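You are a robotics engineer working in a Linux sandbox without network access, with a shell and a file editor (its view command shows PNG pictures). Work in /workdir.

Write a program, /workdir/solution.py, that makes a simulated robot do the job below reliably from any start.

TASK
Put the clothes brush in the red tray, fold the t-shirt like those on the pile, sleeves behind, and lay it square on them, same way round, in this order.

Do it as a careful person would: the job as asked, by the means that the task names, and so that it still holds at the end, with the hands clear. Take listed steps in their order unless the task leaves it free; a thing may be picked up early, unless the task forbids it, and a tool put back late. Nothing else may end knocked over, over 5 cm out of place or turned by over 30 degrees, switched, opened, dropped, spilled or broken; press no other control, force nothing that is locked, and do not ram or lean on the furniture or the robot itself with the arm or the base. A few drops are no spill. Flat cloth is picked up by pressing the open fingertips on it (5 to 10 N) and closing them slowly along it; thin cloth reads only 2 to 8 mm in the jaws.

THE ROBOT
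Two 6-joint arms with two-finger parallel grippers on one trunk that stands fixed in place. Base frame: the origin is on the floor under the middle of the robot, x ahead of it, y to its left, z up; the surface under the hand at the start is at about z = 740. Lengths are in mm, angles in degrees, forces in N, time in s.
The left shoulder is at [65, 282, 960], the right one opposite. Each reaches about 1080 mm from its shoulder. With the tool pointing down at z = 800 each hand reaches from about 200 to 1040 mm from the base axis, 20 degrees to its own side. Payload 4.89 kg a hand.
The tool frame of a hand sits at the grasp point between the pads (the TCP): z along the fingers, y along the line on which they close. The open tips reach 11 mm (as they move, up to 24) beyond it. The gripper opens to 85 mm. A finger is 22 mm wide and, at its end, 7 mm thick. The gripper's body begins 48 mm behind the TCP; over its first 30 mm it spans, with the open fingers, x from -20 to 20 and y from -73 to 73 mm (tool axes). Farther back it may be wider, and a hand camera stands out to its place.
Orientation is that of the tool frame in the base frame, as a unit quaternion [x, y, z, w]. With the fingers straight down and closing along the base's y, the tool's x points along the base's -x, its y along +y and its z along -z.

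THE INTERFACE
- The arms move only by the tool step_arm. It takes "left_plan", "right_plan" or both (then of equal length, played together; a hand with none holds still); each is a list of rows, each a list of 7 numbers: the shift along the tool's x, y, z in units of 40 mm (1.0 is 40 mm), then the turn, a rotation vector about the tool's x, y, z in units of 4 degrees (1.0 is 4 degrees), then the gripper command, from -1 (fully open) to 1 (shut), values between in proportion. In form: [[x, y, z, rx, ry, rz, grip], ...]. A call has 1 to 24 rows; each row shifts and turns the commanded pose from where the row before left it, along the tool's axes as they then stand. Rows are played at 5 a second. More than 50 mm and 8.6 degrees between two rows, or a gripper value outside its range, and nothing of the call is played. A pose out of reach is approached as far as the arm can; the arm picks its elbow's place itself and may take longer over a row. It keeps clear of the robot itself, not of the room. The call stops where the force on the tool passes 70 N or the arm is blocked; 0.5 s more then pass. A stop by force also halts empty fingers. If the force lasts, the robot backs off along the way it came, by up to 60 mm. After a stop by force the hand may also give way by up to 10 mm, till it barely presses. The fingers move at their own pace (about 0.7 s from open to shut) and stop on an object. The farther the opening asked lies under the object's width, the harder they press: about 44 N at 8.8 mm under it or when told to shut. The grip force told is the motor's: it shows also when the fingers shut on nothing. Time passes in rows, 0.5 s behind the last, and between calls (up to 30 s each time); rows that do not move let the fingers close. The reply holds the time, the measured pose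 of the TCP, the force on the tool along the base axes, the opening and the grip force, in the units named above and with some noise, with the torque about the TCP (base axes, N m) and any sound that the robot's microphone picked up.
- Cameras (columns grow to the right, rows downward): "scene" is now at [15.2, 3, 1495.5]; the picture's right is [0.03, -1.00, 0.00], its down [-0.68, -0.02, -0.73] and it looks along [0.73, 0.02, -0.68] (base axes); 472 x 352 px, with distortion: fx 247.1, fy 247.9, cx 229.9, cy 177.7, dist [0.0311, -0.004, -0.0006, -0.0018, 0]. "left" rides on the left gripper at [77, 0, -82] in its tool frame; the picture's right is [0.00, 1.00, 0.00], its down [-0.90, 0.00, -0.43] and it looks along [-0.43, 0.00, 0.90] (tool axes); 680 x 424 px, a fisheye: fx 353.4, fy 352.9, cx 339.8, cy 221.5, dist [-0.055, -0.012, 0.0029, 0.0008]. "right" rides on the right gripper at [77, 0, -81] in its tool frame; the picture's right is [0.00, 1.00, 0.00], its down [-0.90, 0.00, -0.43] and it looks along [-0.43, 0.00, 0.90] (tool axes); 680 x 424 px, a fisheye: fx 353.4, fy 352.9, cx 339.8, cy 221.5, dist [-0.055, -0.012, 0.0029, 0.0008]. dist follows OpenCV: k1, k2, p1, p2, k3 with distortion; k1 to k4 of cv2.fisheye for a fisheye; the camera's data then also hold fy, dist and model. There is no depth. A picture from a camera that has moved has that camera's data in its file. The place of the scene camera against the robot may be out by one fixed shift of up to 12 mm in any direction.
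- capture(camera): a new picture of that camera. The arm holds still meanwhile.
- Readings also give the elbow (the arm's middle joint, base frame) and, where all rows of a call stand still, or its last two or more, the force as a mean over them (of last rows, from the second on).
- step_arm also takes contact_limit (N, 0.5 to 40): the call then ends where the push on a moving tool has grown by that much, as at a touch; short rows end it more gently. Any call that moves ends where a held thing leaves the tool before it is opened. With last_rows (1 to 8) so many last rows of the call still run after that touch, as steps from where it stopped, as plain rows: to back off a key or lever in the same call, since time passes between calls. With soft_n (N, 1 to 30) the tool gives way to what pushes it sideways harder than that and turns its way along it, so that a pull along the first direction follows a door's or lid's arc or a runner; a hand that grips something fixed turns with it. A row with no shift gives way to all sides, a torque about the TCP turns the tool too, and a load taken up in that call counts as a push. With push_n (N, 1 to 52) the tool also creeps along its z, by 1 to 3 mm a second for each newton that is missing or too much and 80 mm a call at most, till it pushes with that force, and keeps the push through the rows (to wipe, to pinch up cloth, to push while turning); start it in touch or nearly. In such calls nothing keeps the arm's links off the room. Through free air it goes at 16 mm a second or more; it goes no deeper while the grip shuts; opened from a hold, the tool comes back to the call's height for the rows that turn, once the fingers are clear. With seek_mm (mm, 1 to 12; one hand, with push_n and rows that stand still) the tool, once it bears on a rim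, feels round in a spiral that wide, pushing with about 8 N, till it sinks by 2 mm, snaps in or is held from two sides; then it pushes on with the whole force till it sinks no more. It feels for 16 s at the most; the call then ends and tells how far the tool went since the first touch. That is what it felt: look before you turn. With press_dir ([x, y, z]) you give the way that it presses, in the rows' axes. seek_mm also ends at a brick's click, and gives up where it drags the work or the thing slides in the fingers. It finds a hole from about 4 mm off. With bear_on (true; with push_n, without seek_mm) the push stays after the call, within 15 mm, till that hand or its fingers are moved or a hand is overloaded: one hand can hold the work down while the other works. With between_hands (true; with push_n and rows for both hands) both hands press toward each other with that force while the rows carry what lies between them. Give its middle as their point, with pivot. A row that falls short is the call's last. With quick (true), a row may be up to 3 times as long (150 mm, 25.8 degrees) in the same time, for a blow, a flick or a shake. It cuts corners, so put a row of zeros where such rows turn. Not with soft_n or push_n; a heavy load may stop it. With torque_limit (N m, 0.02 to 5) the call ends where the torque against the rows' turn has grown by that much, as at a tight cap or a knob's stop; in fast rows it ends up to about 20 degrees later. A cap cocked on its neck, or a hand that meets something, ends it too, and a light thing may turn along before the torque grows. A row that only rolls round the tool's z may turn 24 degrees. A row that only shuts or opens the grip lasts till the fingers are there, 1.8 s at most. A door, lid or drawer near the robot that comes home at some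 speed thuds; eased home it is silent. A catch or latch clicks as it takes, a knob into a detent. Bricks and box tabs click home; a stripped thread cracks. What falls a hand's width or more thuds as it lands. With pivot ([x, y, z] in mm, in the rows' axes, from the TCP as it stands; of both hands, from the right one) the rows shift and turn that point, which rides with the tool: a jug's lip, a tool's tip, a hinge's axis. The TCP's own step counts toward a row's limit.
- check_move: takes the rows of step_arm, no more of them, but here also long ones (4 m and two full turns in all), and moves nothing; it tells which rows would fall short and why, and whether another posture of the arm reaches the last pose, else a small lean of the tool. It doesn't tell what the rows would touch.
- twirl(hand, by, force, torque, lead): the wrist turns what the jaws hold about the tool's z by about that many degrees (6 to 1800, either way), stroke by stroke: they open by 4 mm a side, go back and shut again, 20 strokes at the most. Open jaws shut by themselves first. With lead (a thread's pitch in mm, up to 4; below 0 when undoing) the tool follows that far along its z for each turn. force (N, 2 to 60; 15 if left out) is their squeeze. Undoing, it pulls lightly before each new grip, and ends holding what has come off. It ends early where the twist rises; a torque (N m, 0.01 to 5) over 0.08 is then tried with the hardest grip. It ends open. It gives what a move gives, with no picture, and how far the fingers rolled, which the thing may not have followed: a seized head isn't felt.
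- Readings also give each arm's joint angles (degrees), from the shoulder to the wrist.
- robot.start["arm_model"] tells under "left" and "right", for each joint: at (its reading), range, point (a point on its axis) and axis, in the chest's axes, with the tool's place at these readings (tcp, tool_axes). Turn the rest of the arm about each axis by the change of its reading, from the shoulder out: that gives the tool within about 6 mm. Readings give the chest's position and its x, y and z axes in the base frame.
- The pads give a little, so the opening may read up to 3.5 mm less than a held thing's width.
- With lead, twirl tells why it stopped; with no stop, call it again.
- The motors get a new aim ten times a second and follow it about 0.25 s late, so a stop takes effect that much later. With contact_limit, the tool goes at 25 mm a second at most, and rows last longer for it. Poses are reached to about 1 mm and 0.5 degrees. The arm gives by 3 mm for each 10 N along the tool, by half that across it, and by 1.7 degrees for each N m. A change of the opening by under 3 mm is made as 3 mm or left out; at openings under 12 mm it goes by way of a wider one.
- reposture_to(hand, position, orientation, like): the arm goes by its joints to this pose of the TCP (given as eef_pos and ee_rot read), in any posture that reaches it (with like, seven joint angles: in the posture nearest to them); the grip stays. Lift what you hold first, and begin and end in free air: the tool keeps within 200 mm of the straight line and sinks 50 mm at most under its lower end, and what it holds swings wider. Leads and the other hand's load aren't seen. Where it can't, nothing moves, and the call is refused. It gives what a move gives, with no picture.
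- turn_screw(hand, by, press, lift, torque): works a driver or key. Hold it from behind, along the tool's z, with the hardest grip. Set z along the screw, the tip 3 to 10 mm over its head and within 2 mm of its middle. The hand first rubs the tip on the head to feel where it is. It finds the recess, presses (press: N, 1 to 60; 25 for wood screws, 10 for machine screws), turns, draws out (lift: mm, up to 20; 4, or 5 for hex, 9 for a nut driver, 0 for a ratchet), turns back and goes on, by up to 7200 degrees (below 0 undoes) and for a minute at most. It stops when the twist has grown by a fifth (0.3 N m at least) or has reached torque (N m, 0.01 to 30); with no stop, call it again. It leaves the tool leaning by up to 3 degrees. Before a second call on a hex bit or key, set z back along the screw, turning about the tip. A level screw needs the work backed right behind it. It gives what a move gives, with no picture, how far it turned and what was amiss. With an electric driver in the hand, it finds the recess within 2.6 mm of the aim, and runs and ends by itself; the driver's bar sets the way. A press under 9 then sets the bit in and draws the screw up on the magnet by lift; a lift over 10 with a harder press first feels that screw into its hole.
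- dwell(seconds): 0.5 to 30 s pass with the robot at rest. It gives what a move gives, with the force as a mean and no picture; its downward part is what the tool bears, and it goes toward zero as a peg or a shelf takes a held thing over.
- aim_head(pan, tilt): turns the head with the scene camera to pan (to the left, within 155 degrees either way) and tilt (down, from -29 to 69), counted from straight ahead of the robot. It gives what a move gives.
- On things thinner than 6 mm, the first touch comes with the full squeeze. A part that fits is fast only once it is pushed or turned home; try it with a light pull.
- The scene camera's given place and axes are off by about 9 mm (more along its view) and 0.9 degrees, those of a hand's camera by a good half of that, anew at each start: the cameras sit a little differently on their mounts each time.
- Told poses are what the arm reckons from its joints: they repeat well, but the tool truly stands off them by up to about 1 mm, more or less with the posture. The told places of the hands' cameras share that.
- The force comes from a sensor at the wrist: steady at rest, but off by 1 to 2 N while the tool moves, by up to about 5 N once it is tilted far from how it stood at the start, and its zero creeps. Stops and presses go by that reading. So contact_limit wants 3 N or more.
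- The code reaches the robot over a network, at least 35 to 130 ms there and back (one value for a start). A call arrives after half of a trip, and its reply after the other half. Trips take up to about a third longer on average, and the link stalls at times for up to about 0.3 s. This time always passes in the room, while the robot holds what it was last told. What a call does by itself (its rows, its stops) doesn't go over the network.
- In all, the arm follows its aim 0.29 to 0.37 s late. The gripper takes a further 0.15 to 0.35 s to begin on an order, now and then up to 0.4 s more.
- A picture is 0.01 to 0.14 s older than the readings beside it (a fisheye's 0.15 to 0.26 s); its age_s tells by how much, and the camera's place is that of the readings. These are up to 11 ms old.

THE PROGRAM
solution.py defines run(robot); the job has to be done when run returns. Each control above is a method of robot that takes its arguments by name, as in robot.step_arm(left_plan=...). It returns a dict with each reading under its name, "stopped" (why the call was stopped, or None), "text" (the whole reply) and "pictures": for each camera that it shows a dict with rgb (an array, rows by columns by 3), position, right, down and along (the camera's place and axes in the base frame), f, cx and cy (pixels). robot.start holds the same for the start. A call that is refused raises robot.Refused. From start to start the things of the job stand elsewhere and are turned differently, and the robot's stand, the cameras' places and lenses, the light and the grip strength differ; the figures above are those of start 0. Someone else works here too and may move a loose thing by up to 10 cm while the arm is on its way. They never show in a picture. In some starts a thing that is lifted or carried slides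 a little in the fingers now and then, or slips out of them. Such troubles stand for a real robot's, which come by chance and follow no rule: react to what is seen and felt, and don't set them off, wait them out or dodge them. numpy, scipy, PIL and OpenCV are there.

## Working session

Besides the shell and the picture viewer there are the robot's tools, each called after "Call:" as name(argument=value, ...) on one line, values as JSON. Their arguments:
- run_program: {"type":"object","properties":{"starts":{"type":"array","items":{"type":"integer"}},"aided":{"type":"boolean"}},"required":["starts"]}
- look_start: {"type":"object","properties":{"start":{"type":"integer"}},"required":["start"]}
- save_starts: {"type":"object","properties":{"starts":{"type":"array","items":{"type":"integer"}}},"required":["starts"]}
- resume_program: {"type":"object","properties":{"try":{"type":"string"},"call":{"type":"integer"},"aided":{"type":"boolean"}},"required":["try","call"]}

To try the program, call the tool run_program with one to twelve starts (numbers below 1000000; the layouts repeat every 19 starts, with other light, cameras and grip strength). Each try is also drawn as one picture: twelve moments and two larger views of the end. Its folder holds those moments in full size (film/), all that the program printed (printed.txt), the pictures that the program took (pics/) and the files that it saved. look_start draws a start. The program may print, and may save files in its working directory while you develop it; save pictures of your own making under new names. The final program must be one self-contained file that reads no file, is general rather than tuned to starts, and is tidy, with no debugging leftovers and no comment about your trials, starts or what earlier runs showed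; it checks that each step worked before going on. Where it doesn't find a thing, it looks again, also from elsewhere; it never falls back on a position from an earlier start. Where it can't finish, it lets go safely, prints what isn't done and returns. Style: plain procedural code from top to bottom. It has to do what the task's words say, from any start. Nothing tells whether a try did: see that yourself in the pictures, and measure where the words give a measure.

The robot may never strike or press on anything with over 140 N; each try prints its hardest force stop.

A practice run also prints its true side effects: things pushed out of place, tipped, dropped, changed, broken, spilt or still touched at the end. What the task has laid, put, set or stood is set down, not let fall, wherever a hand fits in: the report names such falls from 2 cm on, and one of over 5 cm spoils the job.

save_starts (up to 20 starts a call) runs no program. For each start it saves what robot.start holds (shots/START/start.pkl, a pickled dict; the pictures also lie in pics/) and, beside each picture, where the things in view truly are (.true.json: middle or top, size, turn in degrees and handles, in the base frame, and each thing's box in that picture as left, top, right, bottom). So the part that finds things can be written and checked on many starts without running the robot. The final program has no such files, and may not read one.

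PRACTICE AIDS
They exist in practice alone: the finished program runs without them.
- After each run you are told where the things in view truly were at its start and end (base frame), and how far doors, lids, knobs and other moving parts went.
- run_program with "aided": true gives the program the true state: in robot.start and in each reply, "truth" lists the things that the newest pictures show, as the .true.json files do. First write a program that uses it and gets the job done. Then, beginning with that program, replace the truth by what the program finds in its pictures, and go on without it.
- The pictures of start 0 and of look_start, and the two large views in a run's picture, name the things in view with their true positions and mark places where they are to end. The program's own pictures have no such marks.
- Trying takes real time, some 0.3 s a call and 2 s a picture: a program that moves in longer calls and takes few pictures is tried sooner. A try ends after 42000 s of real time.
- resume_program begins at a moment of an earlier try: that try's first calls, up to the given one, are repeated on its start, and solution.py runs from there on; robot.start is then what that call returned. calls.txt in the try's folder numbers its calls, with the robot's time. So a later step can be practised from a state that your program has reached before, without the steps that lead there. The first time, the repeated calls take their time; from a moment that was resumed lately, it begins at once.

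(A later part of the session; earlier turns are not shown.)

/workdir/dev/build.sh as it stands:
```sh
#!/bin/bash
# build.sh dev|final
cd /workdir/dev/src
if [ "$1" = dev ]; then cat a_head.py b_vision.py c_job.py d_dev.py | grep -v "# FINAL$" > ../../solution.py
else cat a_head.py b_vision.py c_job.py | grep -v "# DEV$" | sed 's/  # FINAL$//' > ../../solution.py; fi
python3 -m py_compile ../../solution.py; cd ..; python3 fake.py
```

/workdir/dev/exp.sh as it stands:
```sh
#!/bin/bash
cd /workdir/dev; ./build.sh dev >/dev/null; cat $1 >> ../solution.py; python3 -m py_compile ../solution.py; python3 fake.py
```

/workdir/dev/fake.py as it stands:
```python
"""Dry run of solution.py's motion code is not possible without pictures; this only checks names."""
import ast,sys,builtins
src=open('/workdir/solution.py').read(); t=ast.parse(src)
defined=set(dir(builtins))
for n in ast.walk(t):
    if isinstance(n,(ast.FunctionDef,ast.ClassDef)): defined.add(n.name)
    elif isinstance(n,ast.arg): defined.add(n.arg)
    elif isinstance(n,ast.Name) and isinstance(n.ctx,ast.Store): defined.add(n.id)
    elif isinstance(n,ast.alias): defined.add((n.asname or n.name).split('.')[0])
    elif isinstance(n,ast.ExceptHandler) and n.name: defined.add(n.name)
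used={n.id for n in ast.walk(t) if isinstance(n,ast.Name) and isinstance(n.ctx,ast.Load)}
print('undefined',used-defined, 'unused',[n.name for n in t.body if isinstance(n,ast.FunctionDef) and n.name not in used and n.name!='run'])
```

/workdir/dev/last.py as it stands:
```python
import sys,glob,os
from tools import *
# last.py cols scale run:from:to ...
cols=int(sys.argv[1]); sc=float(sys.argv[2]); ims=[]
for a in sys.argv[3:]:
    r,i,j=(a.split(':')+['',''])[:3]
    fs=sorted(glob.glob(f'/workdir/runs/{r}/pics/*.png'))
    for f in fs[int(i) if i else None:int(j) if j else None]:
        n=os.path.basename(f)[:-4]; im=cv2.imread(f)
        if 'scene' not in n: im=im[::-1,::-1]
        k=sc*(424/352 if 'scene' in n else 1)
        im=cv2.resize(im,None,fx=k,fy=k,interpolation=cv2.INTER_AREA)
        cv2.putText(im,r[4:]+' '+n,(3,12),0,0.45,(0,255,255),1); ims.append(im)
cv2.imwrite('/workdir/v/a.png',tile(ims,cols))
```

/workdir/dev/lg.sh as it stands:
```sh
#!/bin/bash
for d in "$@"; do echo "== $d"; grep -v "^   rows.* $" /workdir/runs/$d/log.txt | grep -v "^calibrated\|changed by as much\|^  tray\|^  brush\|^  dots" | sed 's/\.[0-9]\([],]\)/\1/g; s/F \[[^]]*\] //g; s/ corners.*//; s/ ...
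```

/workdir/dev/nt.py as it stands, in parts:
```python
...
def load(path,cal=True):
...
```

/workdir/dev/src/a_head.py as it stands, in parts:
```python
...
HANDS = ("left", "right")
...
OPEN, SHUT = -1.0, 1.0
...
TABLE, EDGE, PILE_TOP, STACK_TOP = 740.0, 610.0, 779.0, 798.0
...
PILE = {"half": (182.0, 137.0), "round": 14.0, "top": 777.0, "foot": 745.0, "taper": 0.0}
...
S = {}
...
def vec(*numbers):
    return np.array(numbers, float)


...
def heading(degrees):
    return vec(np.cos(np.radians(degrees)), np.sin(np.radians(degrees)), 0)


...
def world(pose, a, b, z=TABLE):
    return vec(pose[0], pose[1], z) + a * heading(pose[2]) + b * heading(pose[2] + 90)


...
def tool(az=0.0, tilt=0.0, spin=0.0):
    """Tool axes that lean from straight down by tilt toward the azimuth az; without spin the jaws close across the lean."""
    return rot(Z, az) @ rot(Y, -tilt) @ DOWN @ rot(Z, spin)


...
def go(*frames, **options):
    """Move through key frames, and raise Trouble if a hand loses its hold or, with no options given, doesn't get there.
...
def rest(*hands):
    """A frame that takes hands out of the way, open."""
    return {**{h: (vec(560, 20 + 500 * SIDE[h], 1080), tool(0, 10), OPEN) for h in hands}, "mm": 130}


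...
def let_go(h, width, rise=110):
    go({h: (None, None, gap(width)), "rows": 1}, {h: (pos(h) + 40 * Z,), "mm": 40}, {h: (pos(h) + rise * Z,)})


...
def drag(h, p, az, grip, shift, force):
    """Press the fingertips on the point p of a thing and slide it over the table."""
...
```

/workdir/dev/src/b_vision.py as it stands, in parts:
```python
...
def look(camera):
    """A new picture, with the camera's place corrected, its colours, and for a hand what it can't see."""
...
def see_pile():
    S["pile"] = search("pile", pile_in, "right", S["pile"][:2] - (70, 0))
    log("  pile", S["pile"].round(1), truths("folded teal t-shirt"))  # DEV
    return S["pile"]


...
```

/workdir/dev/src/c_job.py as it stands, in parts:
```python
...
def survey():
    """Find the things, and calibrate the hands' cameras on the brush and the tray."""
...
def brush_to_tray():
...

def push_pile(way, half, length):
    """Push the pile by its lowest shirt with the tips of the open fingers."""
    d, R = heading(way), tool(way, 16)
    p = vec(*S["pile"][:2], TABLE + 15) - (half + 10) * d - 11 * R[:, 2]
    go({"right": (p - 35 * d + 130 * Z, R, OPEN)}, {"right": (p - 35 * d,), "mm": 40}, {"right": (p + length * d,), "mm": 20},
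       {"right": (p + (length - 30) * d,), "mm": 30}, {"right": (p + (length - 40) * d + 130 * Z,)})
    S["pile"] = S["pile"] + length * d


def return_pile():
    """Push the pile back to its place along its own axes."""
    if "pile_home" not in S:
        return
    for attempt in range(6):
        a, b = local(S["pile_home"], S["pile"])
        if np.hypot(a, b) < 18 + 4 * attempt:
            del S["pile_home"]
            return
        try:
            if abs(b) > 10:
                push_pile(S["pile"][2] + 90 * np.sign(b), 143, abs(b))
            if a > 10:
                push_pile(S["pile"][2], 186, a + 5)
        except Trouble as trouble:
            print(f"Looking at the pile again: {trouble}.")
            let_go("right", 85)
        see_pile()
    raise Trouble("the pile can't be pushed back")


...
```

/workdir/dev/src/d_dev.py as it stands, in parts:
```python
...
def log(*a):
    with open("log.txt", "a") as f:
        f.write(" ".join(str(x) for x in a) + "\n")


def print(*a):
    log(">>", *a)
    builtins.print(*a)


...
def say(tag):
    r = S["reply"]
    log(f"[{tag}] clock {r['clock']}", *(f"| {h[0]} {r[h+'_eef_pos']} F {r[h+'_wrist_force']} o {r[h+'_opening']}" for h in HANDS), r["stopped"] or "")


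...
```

```bash
cd /workdir/dev; for s in 1 12; do grep -B9 -A2 -m1 "hold is lost" ../runs/032_start$s/log.txt | sed 's/ corners.*//; s/H1 H2 S1 S2//; s/, /,/g' | cut -c1-230; echo; done; for s in 1 10 12 16; do grep -B3 -A5 "Looking at the pile" ../runs/032_start$s/log.txt | sed 's/the force on.*//; s/, /,/g' | grep -v "^>>\|truth" | cut -c1-130; echo; done
```

```text
STEP cross fold clock 211.5 real 2179
   rows 6 quick True clock 214.4 miss 3 
  match [648.36 368.7    0.78  -0.02] rms 0.9
  match [ 667.31 -121.63    4.28   -0.01] rms 1.0
  truth flat  [[648,369,742],[667,-118,752],[1042,-203,747],[1090,481,744]] neck [1010,133,746] open 0.71 top 784.0
  pinch {'left': (array([989.,352.,740.]),-38),'right': (array([1005., -82., 740.]),42)}
   rows 6 quick True clock 217.3 miss 2 
[pinched] clock 225.5 | l [987.6,350.8,767.9] F [-0.1,-2.2,7.5] o 5.5 | r [1002.9,-84.6,767.4] F [0.8,0.9,8.3] o 6.8 
   rows 7 quick True clock 227.2 miss 208 stopped in row 4 (right hand): the held thing left the tool; the commanded pose is now the measured one
>> The shirt isn't done yet: the hold is lost.
[TROUBLE] clock 227.2 | l [971.2,354.4,990.6] F [0.7,-0.7,-0.4] o 3.5 | r [979.8,-70.5,985.5] F [0.4,0.8,-0.4] o 0.0 stopped in row 4 (right hand): the held thing left the tool; the commanded pose is now the measured one
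  truth trouble  [[791,489,742],[721,5,752],[1087,-93,749],[978,430,774]] neck [989,211,821] open 0.48 top 981.0

   rows 4 quick True clock 175.9 miss 2 
  pile [ 731.5 -293.6   13.1] [([735.0,-294.0,769.0],14.0),([728.0,-289.0,750.0],12.0)]
   rows 5 quick True clock 177.9 miss 2 
  pinch {'left': (array([647., 69.,740.]),-3),'right': (array([882., 56.,740.]),-3)}
   rows 4 quick True clock 180.4 miss 2 
[pinched] clock 189.3 | l [643.2,67.8,769.1] F [-1.2,-1.8,7.7] o 8.5 | r [879.8,57.8,768.9] F [-1.5,-1.0,6.8] o 5.2 
STEP fold_sides clock 189.3 real 1407
   rows 10 quick True clock 192.3 miss 6 
   rows 5 quick False clock 194.0 miss 1 stopped in row 5 (left hand): the held thing left the tool; the commanded pose is now the measured one
>> The shirt isn't done yet: the hold is lost.
[TROUBLE] clock 194.0 | l [579.9,-19.0,1349.0] F [-0.5,-0.7,0.4] o 0.0 | r [847.6,-80.4,1341.4] F [-0.4,-0.9,-3.0] o 4.8 stopped in row 5 (left hand): the held thing left the tool; the commanded pose is now the measured one
  truth trouble  [[951,-151,935],[899,-108,1257],[900,-87,1128],[1017,-37,867]] neck [928,-118,1219] open 0.1 top 1347.0

STEP return_pile clock 608.3 real 5702
   rows 19 quick True clock 612.9 miss 3 
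   rows 24 quick True clock 617.5 miss 54 stopped in row 20 (right hand): 
   rows 3 quick True clock 618.9 miss 1 
   rows 4 quick True clock 620.5 miss 1 
  pile [ 820.8 -327.5   -4.5] []
   rows 17 quick True clock 625.1 miss 1 
   rows 4 quick True clock 627.0 miss 0 

STEP return_pile clock 282.0 real 2770
   rows 20 quick True clock 286.9 miss 2 
   rows 23 quick True clock 291.2 miss 130 stopped in row 19 (right hand): 
   rows 3 quick True clock 292.6 miss 1 
   rows 4 quick True clock 294.1 miss 1 
  pile [ 845.4 -331.6   18.6] [([848.0,-333.0,769.0],18.0)]
   rows 16 quick True clock 298.4 miss 1 
   rows 4 quick True clock 300.1 miss 2 

  pile [ 730.8 -293.6   12.9] [([735.0,-294.0,769.0],14.0),([728.0,-289.0,750.0],12.0)]
   rows 20 quick True clock 215.3 miss 1 
   rows 24 quick True clock 219.6 miss 134 stopped in row 19 (right hand): 
   rows 3 quick True clock 220.9 miss 1 
   rows 4 quick True clock 222.5 miss 1 
  pile [ 823.4 -376.9   16. ] [([845.0,-376.0,769.0],17.0)]
   rows 15 quick True clock 226.5 miss 2 
   rows 20 quick True clock 231.4 miss 1 

STEP return_pile clock 433.6 real 3844
   rows 21 quick True clock 438.5 miss 3 
   rows 24 quick True clock 443.1 miss 53 stopped in row 20 (right hand): 
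   rows 3 quick True clock 444.4 miss 1 
   rows 4 quick True clock 446.8 miss 1 
  pile [ 848.4 -379.8   12.5] []
   rows 18 quick True clock 450.0 miss 135 stopped in row 12 (right hand): 
   rows 3 quick True clock 451.5 miss 1 
   rows 4 quick True clock 453.1 miss 0 
  pile [ 868.  -374.3   13.1] [([881.0,-371.0,769.0],13.0),([855.0,-369.0,750.0],12.0)]
   rows 17 quick True clock 457.7 miss 1 
   rows 4 quick True clock 459.4 miss 1 
```

```bash
cd /workdir/dev; cat > x3.py <<'EOF'

def run(robot):
    S.update(robot=robot, reply=robot.start, grip={h: OPEN for h in HANDS}, mount={})
    survey(); brush_to_tray(); go(rest("left"))
    pose = S["pile_home"] = see_pile()
    goal = vec(725, -370)
    drag("right", world(pose, 15, 0, PILE["top"]), pose[2], OPEN, vec(*(goal - pose[:2]), 0), 14)
    S["pile"] = vec(*goal, pose[2]); see_pile()
    way, half, length = S["pile"][2], 186, 190
    d, R = heading(way), tool(way, 16)
    p = vec(*S["pile"][:2], TABLE + 15) - (half + 10) * d - 11 * R[:, 2]
    go({"right": (p - 35 * d + 130 * Z, R, OPEN)}, {"right": (p - 35 * d,), "mm": 40})
    for s in range(0, length, 20):
        try: go({"right": (p + s * d, R), "mm": 20})
        except Trouble as t: log("TROUBLE", t, S["reply"]["text"][:900]); break
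        r = S["reply"]; log(s, r["right_eef_pos"], r["right_wrist_force"], r["right_ft_torque"], r["right_opening"])
        if s in (0, 60, 120): look("right")
    look("right"); look("scene")
    let_go("right", 85); see_pile()
EOF
./exp.sh x3.py
```

```text
undefined set() unused []
```

Call:
run_program(starts=[16,3], aided=true)

```text
start 16: the program ran to its end; ended at 100 s after 78 calls; force stops 0; side effects: tee pile was pushed out of place; picture: runs/033_start16/film.png
truly, at the start (base frame, mm): clothes brush middle [931.0, -347.0, 795.0], turned -63.0 degrees; tee caddy top [815.0, 425.0, 744.0], turned -76.0 degrees; teal t-shirt middle [847.0, -29.0, 784.0], its own corners (two of the hem, then the upper outer ends) [[855.0, -122.0, 743.0], [829.0, -18.0, 742.0], [972.0, -109.0, 752.0], [788.0, -97.0, 741.0]], the middle of its top edge [879.0, 81.0, 744.0], 12% lying open; red tray middle [815.0, 425.0, 757.0], turned -76.0 degrees; folded teal t-shirt middle [946.0, -362.0, 769.0], turned -77.0 degrees; folded teal t-shirt middle [939.0, -358.0, 750.0], turned -80.0 degrees
truly, at the end (base frame, mm): clothes brush middle [814.0, 430.0, 760.0], turned -76.0 degrees; tee caddy top [815.0, 425.0, 744.0], turned -76.0 degrees; teal t-shirt middle [847.0, -29.0, 784.0], its own corners (two of the hem, then the upper outer ends) [[855.0, -122.0, 743.0], [829.0, -18.0, 742.0], [972.0, -109.0, 752.0], [788.0, -97.0, 741.0]], the middle of its top edge [879.0, 81.0, 744.0], 12% lying open; red tray middle [815.0, 425.0, 757.0], turned -76.0 degrees

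start 3: the program ran to its end; ended at 98 s after 78 calls; force stops 1, the hardest at 70 N; side effects: none; picture: runs/033_start3/film.png
truly, at the start (base frame, mm): clothes brush middle [892.0, -370.0, 795.0], turned -89.0 degrees; tee caddy top [839.0, 438.0, 744.0], turned -101.0 degrees; teal t-shirt middle [893.0, -12.0, 784.0], its own corners (two of the hem, then the upper outer ends) [[885.0, 82.0, 743.0], [911.0, -23.0, 742.0], [767.0, 68.0, 752.0], [952.0, 57.0, 741.0]], the middle of its top edge [861.0, -121.0, 744.0], 12% lying open; folded teal t-shirt middle [899.0, -389.0, 769.0], turned -102.0 degrees; folded teal t-shirt middle [894.0, -382.0, 750.0], turned -105.0 degrees
truly, at the end (base frame, mm): clothes brush middle [841.0, 444.0, 760.0], turned -101.0 degrees; tee caddy top [839.0, 438.0, 744.0], turned -101.0 degrees; teal t-shirt middle [893.0, -12.0, 784.0], its own corners (two of the hem, then the upper outer ends) [[885.0, 82.0, 743.0], [911.0, -23.0, 742.0], [767.0, 68.0, 752.0], [952.0, 57.0, 741.0]], the middle of its top edge [861.0, -121.0, 744.0], 12% lying open; red tray middle [839.0, 438.0, 757.0], turned -101.0 degrees
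```

```bash
cd /workdir/dev; for s in 16 3; do grep -v "^   rows" ../runs/033_start$s/log.txt | tail -13 | cut -c1-700; done; python3 last.py 3 0.65 033_start16:-6:
```

```text
  pile [ 941.2 -360.7   12.2] [([946.0, -362.0, 769.0], 13.0), ([939.0, -358.0, 750.0], 10.0)]
  pile [ 733.1 -369.    12. ] [([739.0, -371.0, 769.0], 13.0), ([733.0, -366.0, 750.0], 10.0)]
0 [538.6, -410.4, 765.2] [0.2, -0.4, 0.8] [0.04, 0.05, 0.0] 85.1
20 [557.8, -406.5, 765.3] [-1.3, -0.7, 0.9] [-0.01, 0.0, -0.06] 85.1
40 [577.6, -402.5, 766.5] [-0.8, -0.7, 2.6] [-0.14, 0.03, -0.09] 85.1
60 [597.1, -397.4, 765.6] [-2.3, -0.3, 1.7] [0.04, -0.07, 0.0] 85.1
80 [616.3, -394.2, 766.5] [-2.5, -0.3, 3.2] [-0.23, -0.04, -0.07] 85.1
100 [636.9, -390.2, 765.5] [-1.6, -1.6, 3.7] [-0.08, -0.02, -0.06] 85.1
120 [655.6, -384.5, 765.5] [-2.6, -0.3, 3.5] [-0.2, -0.06, -0.12] 85.7
140 [674.6, -381.7, 765.1] [-2.8, -0.7, 3.6] [-0.13, -0.04, -0.06] 85.1
160 [695.8, -376.5, 765.6] [-3.0, -1.5, 4.7] [-0.15, -0.03, -0.05] 85.1
180 [714.6, -373.5, 765.9] [-3.2, -0.5, 3.6] [-0.08, -0.06, -0.04] 85.7
  pile [ 888.6 -333.3   12.8] []
right_wrist_force: [-3.0, 0.4, 3.3]
right_ft_torque: [0.05, 0.0, -0.06]
right_opening: 86.5
right_finger_force: 0.8
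right_joint angles: [-6.4, 37.1, 0.0, 109.4, 162.6, 91.7, 6.2]
right_elbow: [316.0, -441.9, 1299.0]
right joints allow a turn about the tool's z of: [170.0, -180.0]
chest position: [-0.2, 0.2, 960.1]
chest axes: [[1.0, 0.0, 0.0001], [0.0, 1.0, -0.0001], [-0.0001, 0.0001, 1.0]]
head pan, tilt: [8.8, 40.5]
stops so far: 1, the hardest at 70 N
stopped in row 1 (right hand): the force on the tool 
  pile [ 869.7 -402.7  -14. ] []
```

View /workdir/v/a.png

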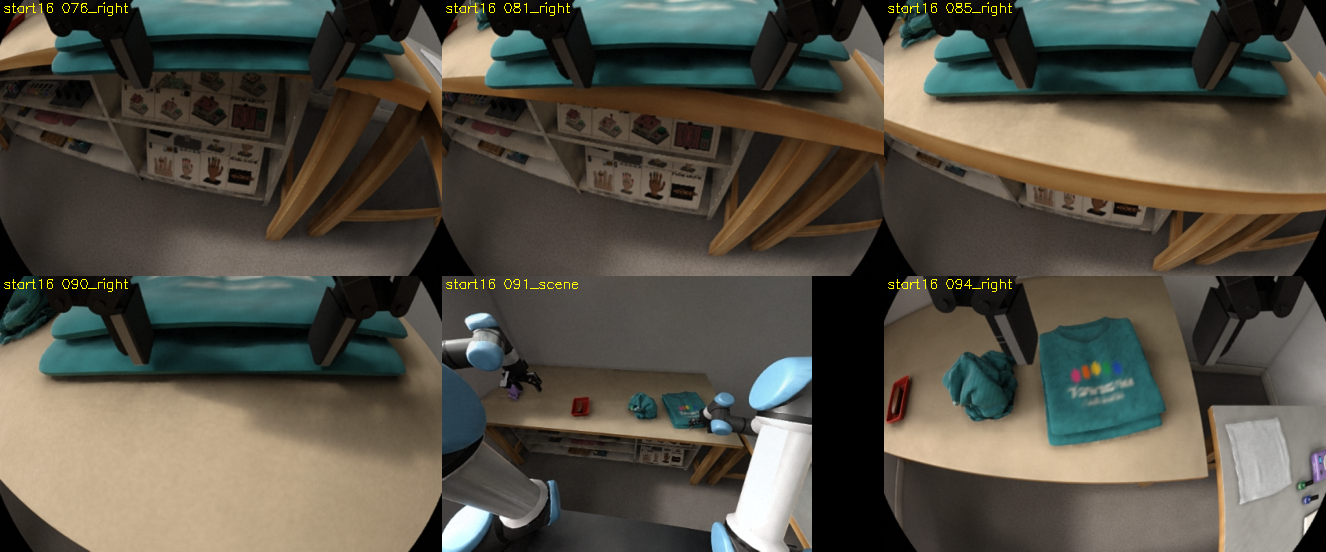

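```bash
cd /workdir/dev; grep -v "^   rows" ../runs/033_start3/log.txt | tail -34 | head -18 | cut -c1-200; python3 - <<'EOF'
import json,glob
for s in (0,2):
  for f in glob.glob(f'/workdir/shots/{s}/pics/*right*.true.json'):
    d=json.load(open(f))
    for t in (d if isinstance(d,list) else d.get('things',d)):
        if 'folded' in t['name']: print(t)
EOF
python3 last.py 3 0.65 033_start3:-4:-2 033_start3:-1:
```

```text
  pile [ 730.  -371.4  -12.8] [([735.0, -371.0, 769.0], -12.0), ([731.0, -365.0, 750.0], -15.0)]
0 [536.3, -327.3, 765.9] [0.0, -0.2, 0.2] [0.03, -0.01, -0.03] 85.1
20 [555.4, -332.0, 765.6] [-1.4, 0.0, -0.5] [0.02, -0.09, 0.0] 85.1
40 [574.5, -336.2, 766.7] [-1.6, 0.0, 1.0] [-0.02, -0.13, -0.07] 85.1
60 [594.3, -340.2, 765.8] [-2.6, 0.4, 2.0] [-0.05, -0.07, -0.07] 85.1
80 [613.9, -344.8, 765.3] [-3.3, 0.4, 2.5] [-0.07, -0.08, -0.06] 85.1
100 [633.7, -350.0, 765.7] [-2.4, 1.0, 1.3] [-0.1, -0.08, -0.07] 85.1
120 [652.2, -353.8, 766.5] [-4.0, 0.7, 4.1] [-0.04, -0.09, -0.01] 85.6
140 [672.2, -358.3, 766.4] [-5.8, 0.4, 7.2] [0.0, -0.07, 0.01] 86.5
160 [692.5, -362.8, 766.0] [-4.6, 1.1, 7.6] [0.05, -0.05, -0.01] 86.9
TROUBLE stopped in row 1 (right hand): the force on the tool passed its limit at 70 N (the readings are from after the stop); the commanded pose is now the measured one clock: 94.7
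left_eef_pos: [560.3, 520.3, 1080.4]
left_ee_rot: [-0.001, 0.996, 0.001, 0.086]
left_wrist_force: [-1.2, 0.3, -0.2]
left_ft_torque: [-0.05, -0.17, -0.02]
left_opening: 85.1
left_finger_force: 0.1
left_joint angles: [-28.8, -4.4, 0.0, 106.2, 110.6, 85.4, -28.3]
{'name': 'folded teal t-shirt', 'centre': [922.0, -371.0, 769.0], 'size': [286.0, 372.0, 20.0], 'yaw': -94.0, 'tilt': 0, 'foot_top_z': [760.0, 779.0], 'box': [177, 200, 410, 395]}
{'name': 'folded teal t-shirt', 'centre': [916.0, -365.0, 750.0], 'size': [286.0, 372.0, 20.0], 'yaw': -96.0, 'tilt': 0, 'foot_top_z': [740.0, 760.0], 'box': [192, 186, 417, 332]}
{'name': 'folded teal t-shirt', 'centre': [922.0, -326.0, 769.0], 'size': [286.0, 372.0, 20.0], 'yaw': -94.0, 'tilt': 0, 'foot_top_z': [760.0, 779.0], 'box': [165, 247, 397, 424]}
{'name': 'folded teal t-shirt', 'centre': [916.0, -320.0, 750.0], 'size': [286.0, 372.0, 20.0], 'yaw': -97.0, 'tilt': 0, 'foot_top_z': [740.0, 760.0], 'box': [180, 232, 407, 373]}
```

View /workdir/v/a.png

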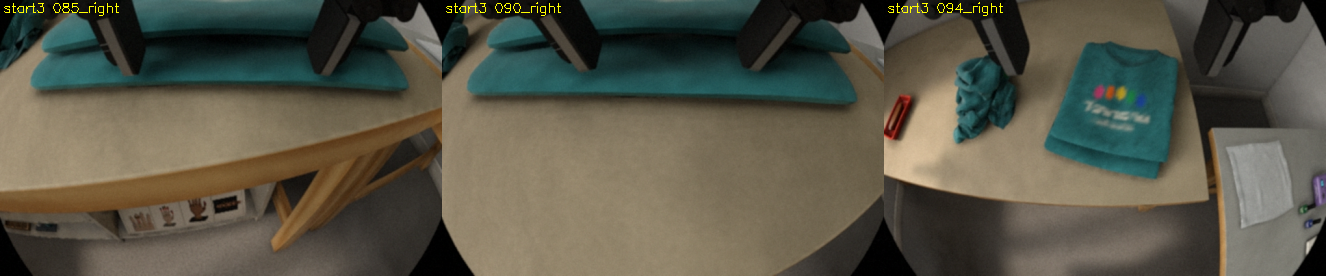

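```bash
cd /workdir/dev; python3 - <<'EOF'
p='src/c_job.py'; s=open(p).read()
old=s[s.index('def push_pile('):s.index('def return_pile():')]
new='''def push_pile(way, half, length):
    """Push the pile with the tips of the open fingers, so low that they don't ride up on its lowest shirt."""
    d, R = heading(way), tool(way, 8)
    p = vec(*S["pile"][:2], TABLE + 4) - (half + 10) * d - 11 * R[:, 2]
    go({"right": (p - 35 * d + 130 * Z, R, OPEN)}, {"right": (p - 35 * d + 20 * Z,), "mm": 40}, {"right": (p - 25 * d,), "mm": 12})
    go({"right": (p + length * d, R), "mm": 16})
    say("pushed")  # DEV
    go({"right": (p + (length - 30) * d + 4 * Z,), "mm": 30}, {"right": (p + (length - 40) * d + 130 * Z,)})
    S["pile"] = S["pile"] + length * d


'''
s=s.replace(old,new)
open(p,'w').write(s)
EOF
cat > x3.py <<'EOF'

def run(robot):
    S.update(robot=robot, reply=robot.start, grip={h: OPEN for h in HANDS}, mount={})
    survey(); brush_to_tray(); go(rest("left"))
    for y in (-330, -400, -350):
        pose = S["pile_home"] = see_pile()
        goal = vec(725, y)
        drag("right", world(pose, 15, 0, PILE["top"]), pose[2], OPEN, vec(*(goal - pose[:2]), 0), 14)
        S["pile"] = vec(*goal, pose[2]); see_pile()
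        return_pile()
EOF
./exp.sh x3.py
```

```text
undefined set() unused []
```

Call:
run_program(starts=[16,3,7,6], aided=true)

```text
start 16: the program ran to its end; ended at 137 s after 89 calls; force stops 1, the hardest at 70 N; side effects: none; picture: runs/034_start16/film.png
truly, at the start (base frame, mm): clothes brush middle [931.0, -347.0, 795.0], turned -63.0 degrees; tee caddy top [815.0, 425.0, 744.0], turned -76.0 degrees; teal t-shirt middle [847.0, -29.0, 784.0], its own corners (two of the hem, then the upper outer ends) [[855.0, -122.0, 743.0], [829.0, -18.0, 742.0], [972.0, -109.0, 752.0], [788.0, -97.0, 741.0]], the middle of its top edge [879.0, 81.0, 744.0], 12% lying open; red tray middle [815.0, 425.0, 757.0], turned -76.0 degrees; folded teal t-shirt middle [946.0, -362.0, 769.0], turned -77.0 degrees; folded teal t-shirt middle [939.0, -358.0, 750.0], turned -80.0 degrees
truly, at the end (base frame, mm): clothes brush middle [815.0, 429.0, 760.0], turned -76.0 degrees; tee caddy top [815.0, 425.0, 744.0], turned -76.0 degrees; teal t-shirt middle [847.0, -29.0, 784.0], its own corners (two of the hem, then the upper outer ends) [[855.0, -122.0, 743.0], [829.0, -18.0, 742.0], [972.0, -109.0, 752.0], [788.0, -97.0, 741.0]], the middle of its top edge [879.0, 81.0, 744.0], 12% lying open; folded teal t-shirt middle [934.0, -350.0, 769.0], turned -77.0 degrees; red tray middle [815.0, 425.0, 757.0], turned -76.0 degrees; folded teal t-shirt middle [938.0, -356.0, 750.0], turned -79.0 degrees

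start 3: the program ran to its end; ended at 142 s after 94 calls; force stops 0; side effects: none; picture: runs/034_start3/film.png
truly, at the start (base frame, mm): clothes brush middle [892.0, -370.0, 795.0], turned -89.0 degrees; tee caddy top [839.0, 438.0, 744.0], turned -101.0 degrees; teal t-shirt middle [893.0, -12.0, 784.0], its own corners (two of the hem, then the upper outer ends) [[885.0, 82.0, 743.0], [911.0, -23.0, 742.0], [767.0, 68.0, 752.0], [952.0, 57.0, 741.0]], the middle of its top edge [861.0, -121.0, 744.0], 12% lying open; folded teal t-shirt middle [899.0, -389.0, 769.0], turned -102.0 degrees; folded teal t-shirt middle [894.0, -382.0, 750.0], turned -105.0 degrees
truly, at the end (base frame, mm): clothes brush middle [840.0, 445.0, 760.0], turned -101.0 degrees; tee caddy top [839.0, 438.0, 744.0], turned -101.0 degrees; teal t-shirt middle [893.0, -12.0, 784.0], its own corners (two of the hem, then the upper outer ends) [[885.0, 82.0, 743.0], [911.0, -23.0, 742.0], [767.0, 68.0, 752.0], [952.0, 57.0, 741.0]], the middle of its top edge [861.0, -121.0, 744.0], 12% lying open; folded teal t-shirt middle [911.0, -376.0, 769.0], turned -96.0 degrees; folded teal t-shirt middle [915.0, -381.0, 750.0], turned -101.0 degrees; red tray middle [839.0, 438.0, 757.0], turned -101.0 degrees

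start 7: the program ran to its end; ended at 146 s after 97 calls; force stops 1, the hardest at 70 N; side effects: none; picture: runs/034_start7/film.png
truly, at the start (base frame, mm): clothes brush middle [889.0, -403.0, 795.0], turned -70.0 degrees; tee caddy top [831.0, 446.0, 744.0], turned -75.0 degrees; teal t-shirt middle [847.0, -29.0, 784.0], its own corners (two of the hem, then the upper outer ends) [[855.0, -122.0, 743.0], [829.0, -18.0, 742.0], [972.0, -109.0, 752.0], [788.0, -97.0, 741.0]], the middle of its top edge [879.0, 81.0, 744.0], 12% lying open; folded teal t-shirt middle [902.0, -419.0, 769.0], turned -83.0 degrees; folded teal t-shirt middle [895.0, -414.0, 750.0], turned -86.0 degrees; red tray middle [831.0, 446.0, 757.0], turned -75.0 degrees
truly, at the end (base frame, mm): clothes brush middle [829.0, 452.0, 760.0], turned -75.0 degrees; tee caddy top [831.0, 446.0, 744.0], turned -75.0 degrees; teal t-shirt middle [847.0, -29.0, 784.0], its own corners (two of the hem, then the upper outer ends) [[855.0, -122.0, 743.0], [829.0, -18.0, 742.0], [972.0, -109.0, 752.0], [788.0, -97.0, 741.0]], the middle of its top edge [879.0, 81.0, 744.0], 12% lying open; folded teal t-shirt middle [905.0, -396.0, 769.0], turned -82.0 degrees; folded teal t-shirt middle [909.0, -404.0, 750.0], turned -84.0 degrees; red tray middle [831.0, 446.0, 757.0], turned -75.0 degrees

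start 6: the program ran to its end; ended at 140 s after 97 calls; force stops 0; side effects: none; picture: runs/034_start6/film.png
truly, at the start (base frame, mm): clothes brush middle [927.0, -321.0, 795.0], turned -88.0 degrees; tee caddy top [797.0, 445.0, 744.0], turned -85.0 degrees; teal t-shirt middle [893.0, -12.0, 784.0], its own corners (two of the hem, then the upper outer ends) [[885.0, 82.0, 743.0], [911.0, -22.0, 742.0], [767.0, 69.0, 752.0], [952.0, 57.0, 741.0]], the middle of its top edge [861.0, -121.0, 744.0], 12% lying open; red tray middle [797.0, 445.0, 757.0], turned -85.0 degrees; folded teal t-shirt middle [934.0, -341.0, 769.0], turned -102.0 degrees; folded teal t-shirt middle [929.0, -334.0, 750.0], turned -105.0 degrees
truly, at the end (base frame, mm): clothes brush middle [803.0, 451.0, 760.0], turned -85.0 degrees; tee caddy top [797.0, 445.0, 744.0], turned -85.0 degrees; teal t-shirt middle [893.0, -12.0, 784.0], its own corners (two of the hem, then the upper outer ends) [[885.0, 82.0, 743.0], [911.0, -22.0, 742.0], [767.0, 69.0, 752.0], [952.0, 57.0, 741.0]], the middle of its top edge [861.0, -121.0, 744.0], 12% lying open; red tray middle [797.0, 445.0, 757.0], turned -85.0 degrees; folded teal t-shirt middle [934.0, -349.0, 769.0], turned -96.0 degrees; folded teal t-shirt middle [942.0, -350.0, 750.0], turned -103.0 degrees
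```

```bash
cd /workdir/dev; for s in 16 3 7 6; do echo == $s; grep "pile\|pushed" ../runs/034_start$s/log.txt | tail -n +2| sed 's/| l.*| r/r/; s/\.0//g; s/, /,/g; s/clock [0-9.]* //; s/  */ /g' | cut -c1-100; done; python3 last.py 4 0.5 034_start16:-1: 034_start3:-1: 034_start7:-1: 034_start6:-1:
```

```text
== 16
 pile [ 941.5 -360.6 12.2] [([946,-362,769],13),([939,-358,750],10)]
 pile [ 732.3 -331.7 11.1] [([738,-333,769],12),([732,-329,750],9)]
[pushed] r [715.9,-247.1,755.7] F [0,2.1,1.4] o 85.1 
[pushed] r [753.4,-397.9,756.9] F [-1.8,0.1,3.1] o 85.7 
 pile [ 944. -360.6 12.7] [([947,-361,769],13),([945,-361,750],10)]
 pile [ 944.4 -361. 12.7] [([947,-361,769],13),([945,-361,750],10)]
 pile [ 937.8 -361. 12.2] []
 pile [ 934.6 -361.4 13. ] [([935,-363,769],13),([940,-362,750],10)]
 pile [ 772.4 -361.4 11.3] [([767,-358,769],12)]
[pushed] r [748.2,-240.4,755.7] F [-0.3,1.7,-0.4] o 85.1 
[pushed] r [745.2,-399.1,755] F [-1.3,-0.3,2.3] o 85.1 
 pile [ 933.3 -349.4 12.9] [([934,-350,769],13),([938,-356,750],11)]
== 3
 pile [ 896.5 -388. -12.6] [([899,-389,769],-12),([894,-382,750],-15)]
 pile [ 731.8 -332.7 -12.7] [([736,-334,769],-12),([732,-327,750],-15)]
[pushed] r [761.5,-199.2,755.4] F [-0.1,1.8,0.4] o 85.1 
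[pushed] r [708.7,-346,756.9] F [-3.5,0.1,3.6] o 85.6 
 pile [ 900.8 -392. -11. ] [([901,-391,769],-11),([900,-386,750],-13)]
 pile [ 900.9 -391.7 -10.9] [([901,-391,769],-11),([900,-386,750],-13)]
 pile [ 768.6 -391.6 -9.8] [([757,-398,769],-10)]
[pushed] r [745.9,-521.5,754.8] F [-0.3,-1.6,1] o 85.1 
[pushed] r [711.7,-359,755.8] F [-0.4,0.2,0.2] o 85.1 
 pile [ 906.5 -389.5 -8.3] [([904,-389,769],-8),([909,-387,750],-13)]
 pile [ 906.7 -389.4 -8.4] [([904,-389,769],-8),([909,-387,750],-13)]
 pile [ 769.2 -361.7 -8.4] [([767,-361,769],-9)]
[pushed] r [717,-355,754.8] F [-1.9,0.1,1.7] o 85.1 
 pile [ 911.9 -377.3 -6.4] [([911,-376,769],-6),([915,-381,750],-11)]
== 7
 pile [ 898.4 -419. 5.7] [([902,-419,769],7),([895,-414,750],4)]
 pile [ 733. -335.4 4.3] [([738,-335,769],5),([732,-330,750],3)]
[pushed] r [728,-276.2,756.2] F [0.1,2.1,0.5] o 85 
[pushed] r [706.8,-432.9,757] F [-3.4,-0.4,5.8] o 85.4 
 pile [ 902.1 -416.3 6.5] [([904,-414,769],7),([902,-415,750],4)]
 pile [ 901.9 -416.1 6.6] [([904,-414,769],7),([902,-415,750],4)]
 pile [ 768.6 -407.6 5.9] [([767,-405,769],6)]
[pushed] r [755.7,-275.8,755.2] F [-1.5,2,0.4] o 85 
[pushed] r [710.6,-436.3,757] F [-2,-0.2,2.1] o 85 
 pile [ 904.1 -407.8 7.5] [([903,-406,769],7),([905,-411,750],6)]
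 pile [ 903.7 -407.6 7.5] [([903,-406,769],7),([905,-411,750],6)]
 pile [ 840.5 -388. 6.4] []
[pushed] r [826.4,-260.7,755.5] F [-0.3,0.8,-0.4] o 85 
[pushed] r [713.1,-428.7,754.3] F [-0.8,-0.9,0.7] o 85 
 pile [ 906. -398.2 7.8] [([905,-396,769],8),([909,-404,750],6)]
== 6
 pile [ 928.2 -342. -12.8] [([934,-341,769],-12),([929,-334,750],-15)]
 pile [ 728.4 -328.4 -12.7] [([738,-328,769],-12),([733,-322,750],-15)]
[pushed] r [701,-449.1,755.2] F [0.5,-0.8,0.7] o 85.2 
[pushed] r [740.8,-300.5,756.2] F [-2,0.8,5.2] o 85.9 
 pile [ 930.4 -348.8 -11.9] [([934,-346,769],-11),([932,-341,750],-14)]
 pile [ 930.8 -348.4 -11.9] [([934,-346,769],-11),([932,-341,750],-14)]
 pile [ 792.1 -374.6 -10.1] [([768,-389,769],-10)]
[pushed] r [774.3,-477.7,754.9] F [-0.5,-0.7,0.9] o 85.2 
[pushed] r [739.9,-315.1,755.5] F [-0.8,-0.5,0.5] o 85.2 
 pile [ 931.2 -349.7 -8.9] [([932,-347,769],-8),([937,-348,750],-13)]
 pile [ 932.4 -348.8 -8.8] [([932,-347,769],-8),([937,-348,750],-13)]
 pile [ 768.5 -346.5 -7.2] [([765,-348,769],-8)]
[pushed] r [750.7,-481.8,754.2] F [-0.2,-0.3,0.6] o 85.2 
[pushed] r [741.6,-325.9,755.1] F [-1.8,-0.3,1.1] o 85.2 
 pile [ 935.7 -350.6 -6.6] [([934,-349,769],-6),([942,-350,750],-13)]
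```

View /workdir/v/a.png

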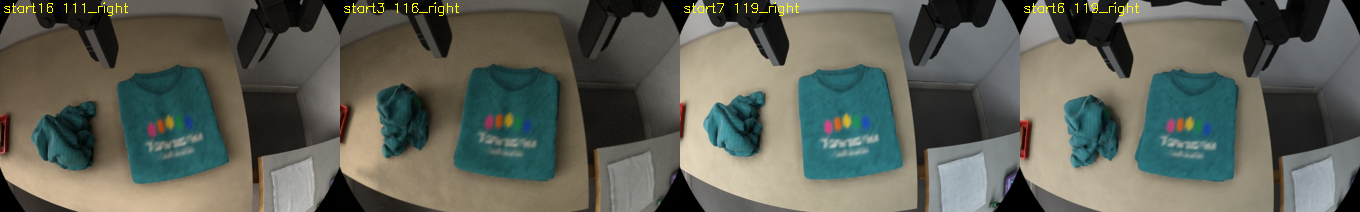

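```bash
cd /workdir/dev; for s in 16 7 3; do echo == $s; awk '/  pile/{n++} n>=2' ../runs/034_start$s/log.txt | grep -v pushed | sed 's/\.0//g; s/, /,/g; s/  */ /g; s/quick //; s/the force on.*//' | cut -c1-75 | tr '\n' ';' | sed 's/; pile/\n pile/g'; echo; done; python3 last.py 4 0.5 034_start3:-8: 
```

```text
== 16
 pile [ 941.5 -360.6 12.2] [([946,-362,769],13),([939,-358,750],10)]; rows 9 True clock 77.4 miss 2 ; rows 15 False clock 81.2 miss 5 ; rows 4 True clock 83.7 miss 1 
 pile [ 732.3 -331.7 11.1] [([738,-333,769],12),([732,-329,750],9)]; rows 10 True clock 86.7 miss 3 ; rows 6 False clock 88.7 miss 1 ; rows 3 True clock 90 miss 2 ; rows 11 True clock 92.9 miss 2 ; rows 15 False clock 96.7 miss 2 ; rows 4 True clock 98.4 miss 2 ; rows 4 True clock 100.4 miss 2 
 pile [ 944. -360.6 12.7] [([947,-361,769],13),([945,-361,750],10)]; rows 2 False clock 101.8 miss 1 
 pile [ 944.4 -361. 12.7] [([947,-361,769],13),([945,-361,750],10)]; rows 9 True clock 104.6 miss 2 ; rows 15 False clock 106.2 miss 208 stopped in row 5 (right hand): ; rows 5 True clock 109.2 miss 2 
 pile [ 937.8 -361. 12.2] []; rows 3 True clock 111.1 miss 1 
 pile [ 934.6 -361.4 13. ] [([935,-363,769],13),([940,-362,750],10)]; rows 9 True clock 114.7 miss 1 ; rows 14 False clock 118.3 miss 8 ; rows 4 True clock 121.6 miss 1 
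 pile [ 772.4 -361.4 11.3] [([767,-358,769],12)]; rows 10 True clock 124.6 miss 1 ; rows 4 False clock 126.2 miss 1 ; rows 3 True clock 127.7 miss 1 ; rows 11 True clock 130.6 miss 1 ; rows 12 False clock 133.8 miss 1 ; rows 3 True clock 135.3 miss 0 ; rows 4 True clock 137 miss 1 
 pile [ 933.3 -349.4 12.9] [([934,-350,769],13),([938,-356,750],11)];
== 7
 pile [ 898.4 -419. 5.7] [([902,-419,769],7),([895,-414,750],4)]; rows 9 True clock 74.2 miss 2 ; rows 13 False clock 77.6 miss 5 ; rows 4 True clock 80 miss 1 
 pile [ 733. -335.4 4.3] [([738,-335,769],5),([732,-330,750],3)]; rows 11 True clock 83.2 miss 2 ; rows 8 False clock 85.5 miss 2 ; rows 3 True clock 86.8 miss 1 ; rows 11 True clock 89.8 miss 1 ; rows 12 False clock 92.9 miss 2 ; rows 4 True clock 94.6 miss 1 ; rows 4 True clock 96.2 miss 1 
 pile [ 902.1 -416.3 6.5] [([904,-414,769],7),([902,-415,750],4)]; rows 2 False clock 97.5 miss 1 
 pile [ 901.9 -416.1 6.6] [([904,-414,769],7),([902,-415,750],4)]; rows 9 True clock 100.3 miss 1 ; rows 13 False clock 103.6 miss 6 ; rows 4 True clock 106.1 miss 2 
 pile [ 768.6 -407.6 5.9] [([767,-405,769],6)]; rows 10 True clock 109 miss 3 ; rows 3 False clock 110.4 miss 1 ; rows 4 True clock 112.1 miss 1 ; rows 11 True clock 115 miss 2 ; rows 11 False clock 118 miss 2 ; rows 4 True clock 119.6 miss 1 ; rows 4 True clock 121.3 miss 0 
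 pile [ 904.1 -407.8 7.5] [([903,-406,769],7),([905,-411,750],6)]; rows 2 False clock 122.6 miss 1 
 pile [ 903.7 -407.6 7.5] [([903,-406,769],7),([905,-411,750],6)]; rows 9 True clock 125.4 miss 2 ; rows 13 False clock 128.1 miss 82 stopped in row 11 (right hand): ; rows 5 True clock 131.2 miss 2 
 pile [ 840.5 -388. 6.4] []; rows 10 True clock 134.2 miss 1 ; rows 4 False clock 135.7 miss 1 ; rows 4 True clock 137.2 miss 1 ; rows 11 True clock 140.1 miss 1 ; rows 6 False clock 142.1 miss 1 ; rows 4 True clock 143.7 miss 1 ; rows 4 True clock 145.4 miss 1 
 pile [ 906. -398.2 7.8] [([905,-396,769],8),([909,-404,750],6)];
== 3
 pile [ 896.5 -388. -12.6] [([899,-389,769],-12),([894,-382,750],-15)]; rows 9 True clock 76 miss 1 ; rows 13 False clock 79.3 miss 6 ; rows 4 True clock 81.8 miss 1 
 pile [ 731.8 -332.7 -12.7] [([736,-334,769],-12),([732,-327,750],-15)]; rows 12 True clock 85.2 miss 2 ; rows 3 False clock 86.5 miss 1 ; rows 4 True clock 88.1 miss 1 ; rows 11 True clock 91 miss 1 ; rows 13 False clock 94.5 miss 2 ; rows 4 True clock 96.2 miss 2 ; rows 4 True clock 97.9 miss 0 
 pile [ 900.8 -392. -11. ] [([901,-391,769],-11),([900,-386,750],-13)]; rows 2 False clock 99.3 miss 0 
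 pile [ 900.9 -391.7 -10.9] [([901,-391,769],-11),([900,-386,750],-13)]; rows 9 True clock 102 miss 2 ; rows 12 False clock 105.2 miss 10 ; rows 4 True clock 107.7 miss 1 
 pile [ 768.6 -391.6 -9.8] [([757,-398,769],-10)]; rows 10 True clock 110.7 miss 2 ; rows 4 False clock 112.2 miss 0 ; rows 4 True clock 113.7 miss 0 ; rows 11 True clock 116.7 miss 1 ; rows 11 False clock 119.8 miss 1 ; rows 4 True clock 121.3 miss 1 ; rows 4 True clock 123 miss 1 
 pile [ 906.5 -389.5 -8.3] [([904,-389,769],-8),([909,-387,750],-13)]; rows 2 False clock 124.3 miss 1 
 pile [ 906.7 -389.4 -8.4] [([904,-389,769],-8),([909,-387,750],-13)]; rows 9 True clock 127.1 miss 2 ; rows 13 False clock 130.4 miss 10 ; rows 4 True clock 132.9 miss 1 
 pile [ 769.2 -361.7 -8.4] [([767,-361,769],-9)]; rows 8 True clock 135.4 miss 1 ; rows 11 False clock 138.4 miss 1 ; rows 4 True clock 139.9 miss 1 ; rows 4 True clock 141.6 miss 1 
 pile [ 911.9 -377.3 -6.4] [([911,-376,769],-6),([915,-381,750],-11)];
```

View /workdir/v/a.png

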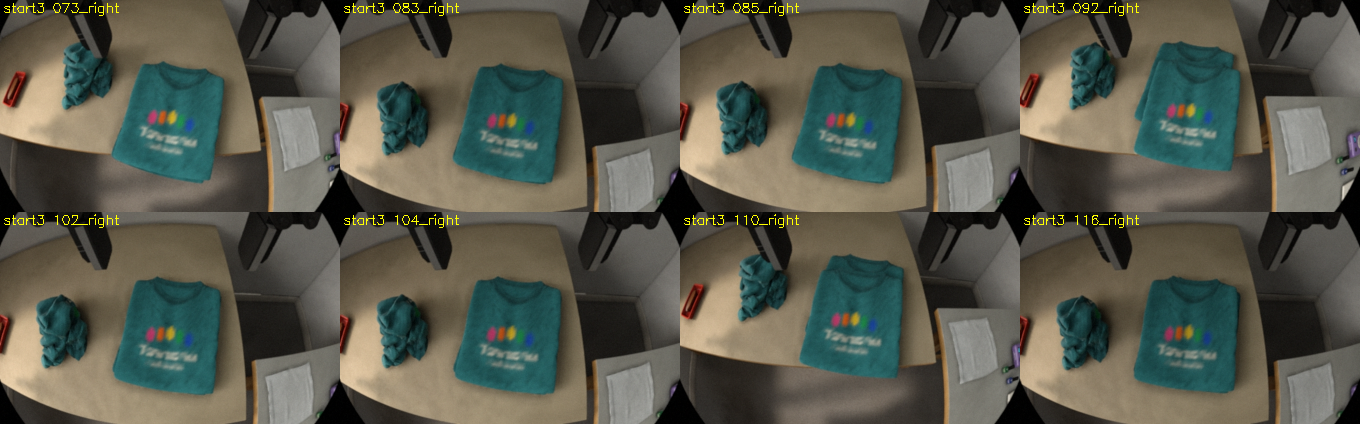

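```bash
cd /workdir/dev; cat > x3.py <<'EOF'

def run(robot):
    S.update(robot=robot, reply=robot.start, grip={h: OPEN for h in HANDS}, mount={})
    survey(); brush_to_tray(); go(rest("left"))
    home = pose = see_pile()
    for goal in (vec(725, -330), home[:2], vec(725, -400), home[:2], vec(725, -350), home[:2]):
        drag("right", world(pose, 15, 0, PILE["top"]), pose[2], OPEN, vec(*(goal - pose[:2]), 0), 14)
        S["pile"] = vec(*goal, pose[2]); pose = see_pile()
EOF
./exp.sh x3.py
```

```text
undefined set() unused []
```

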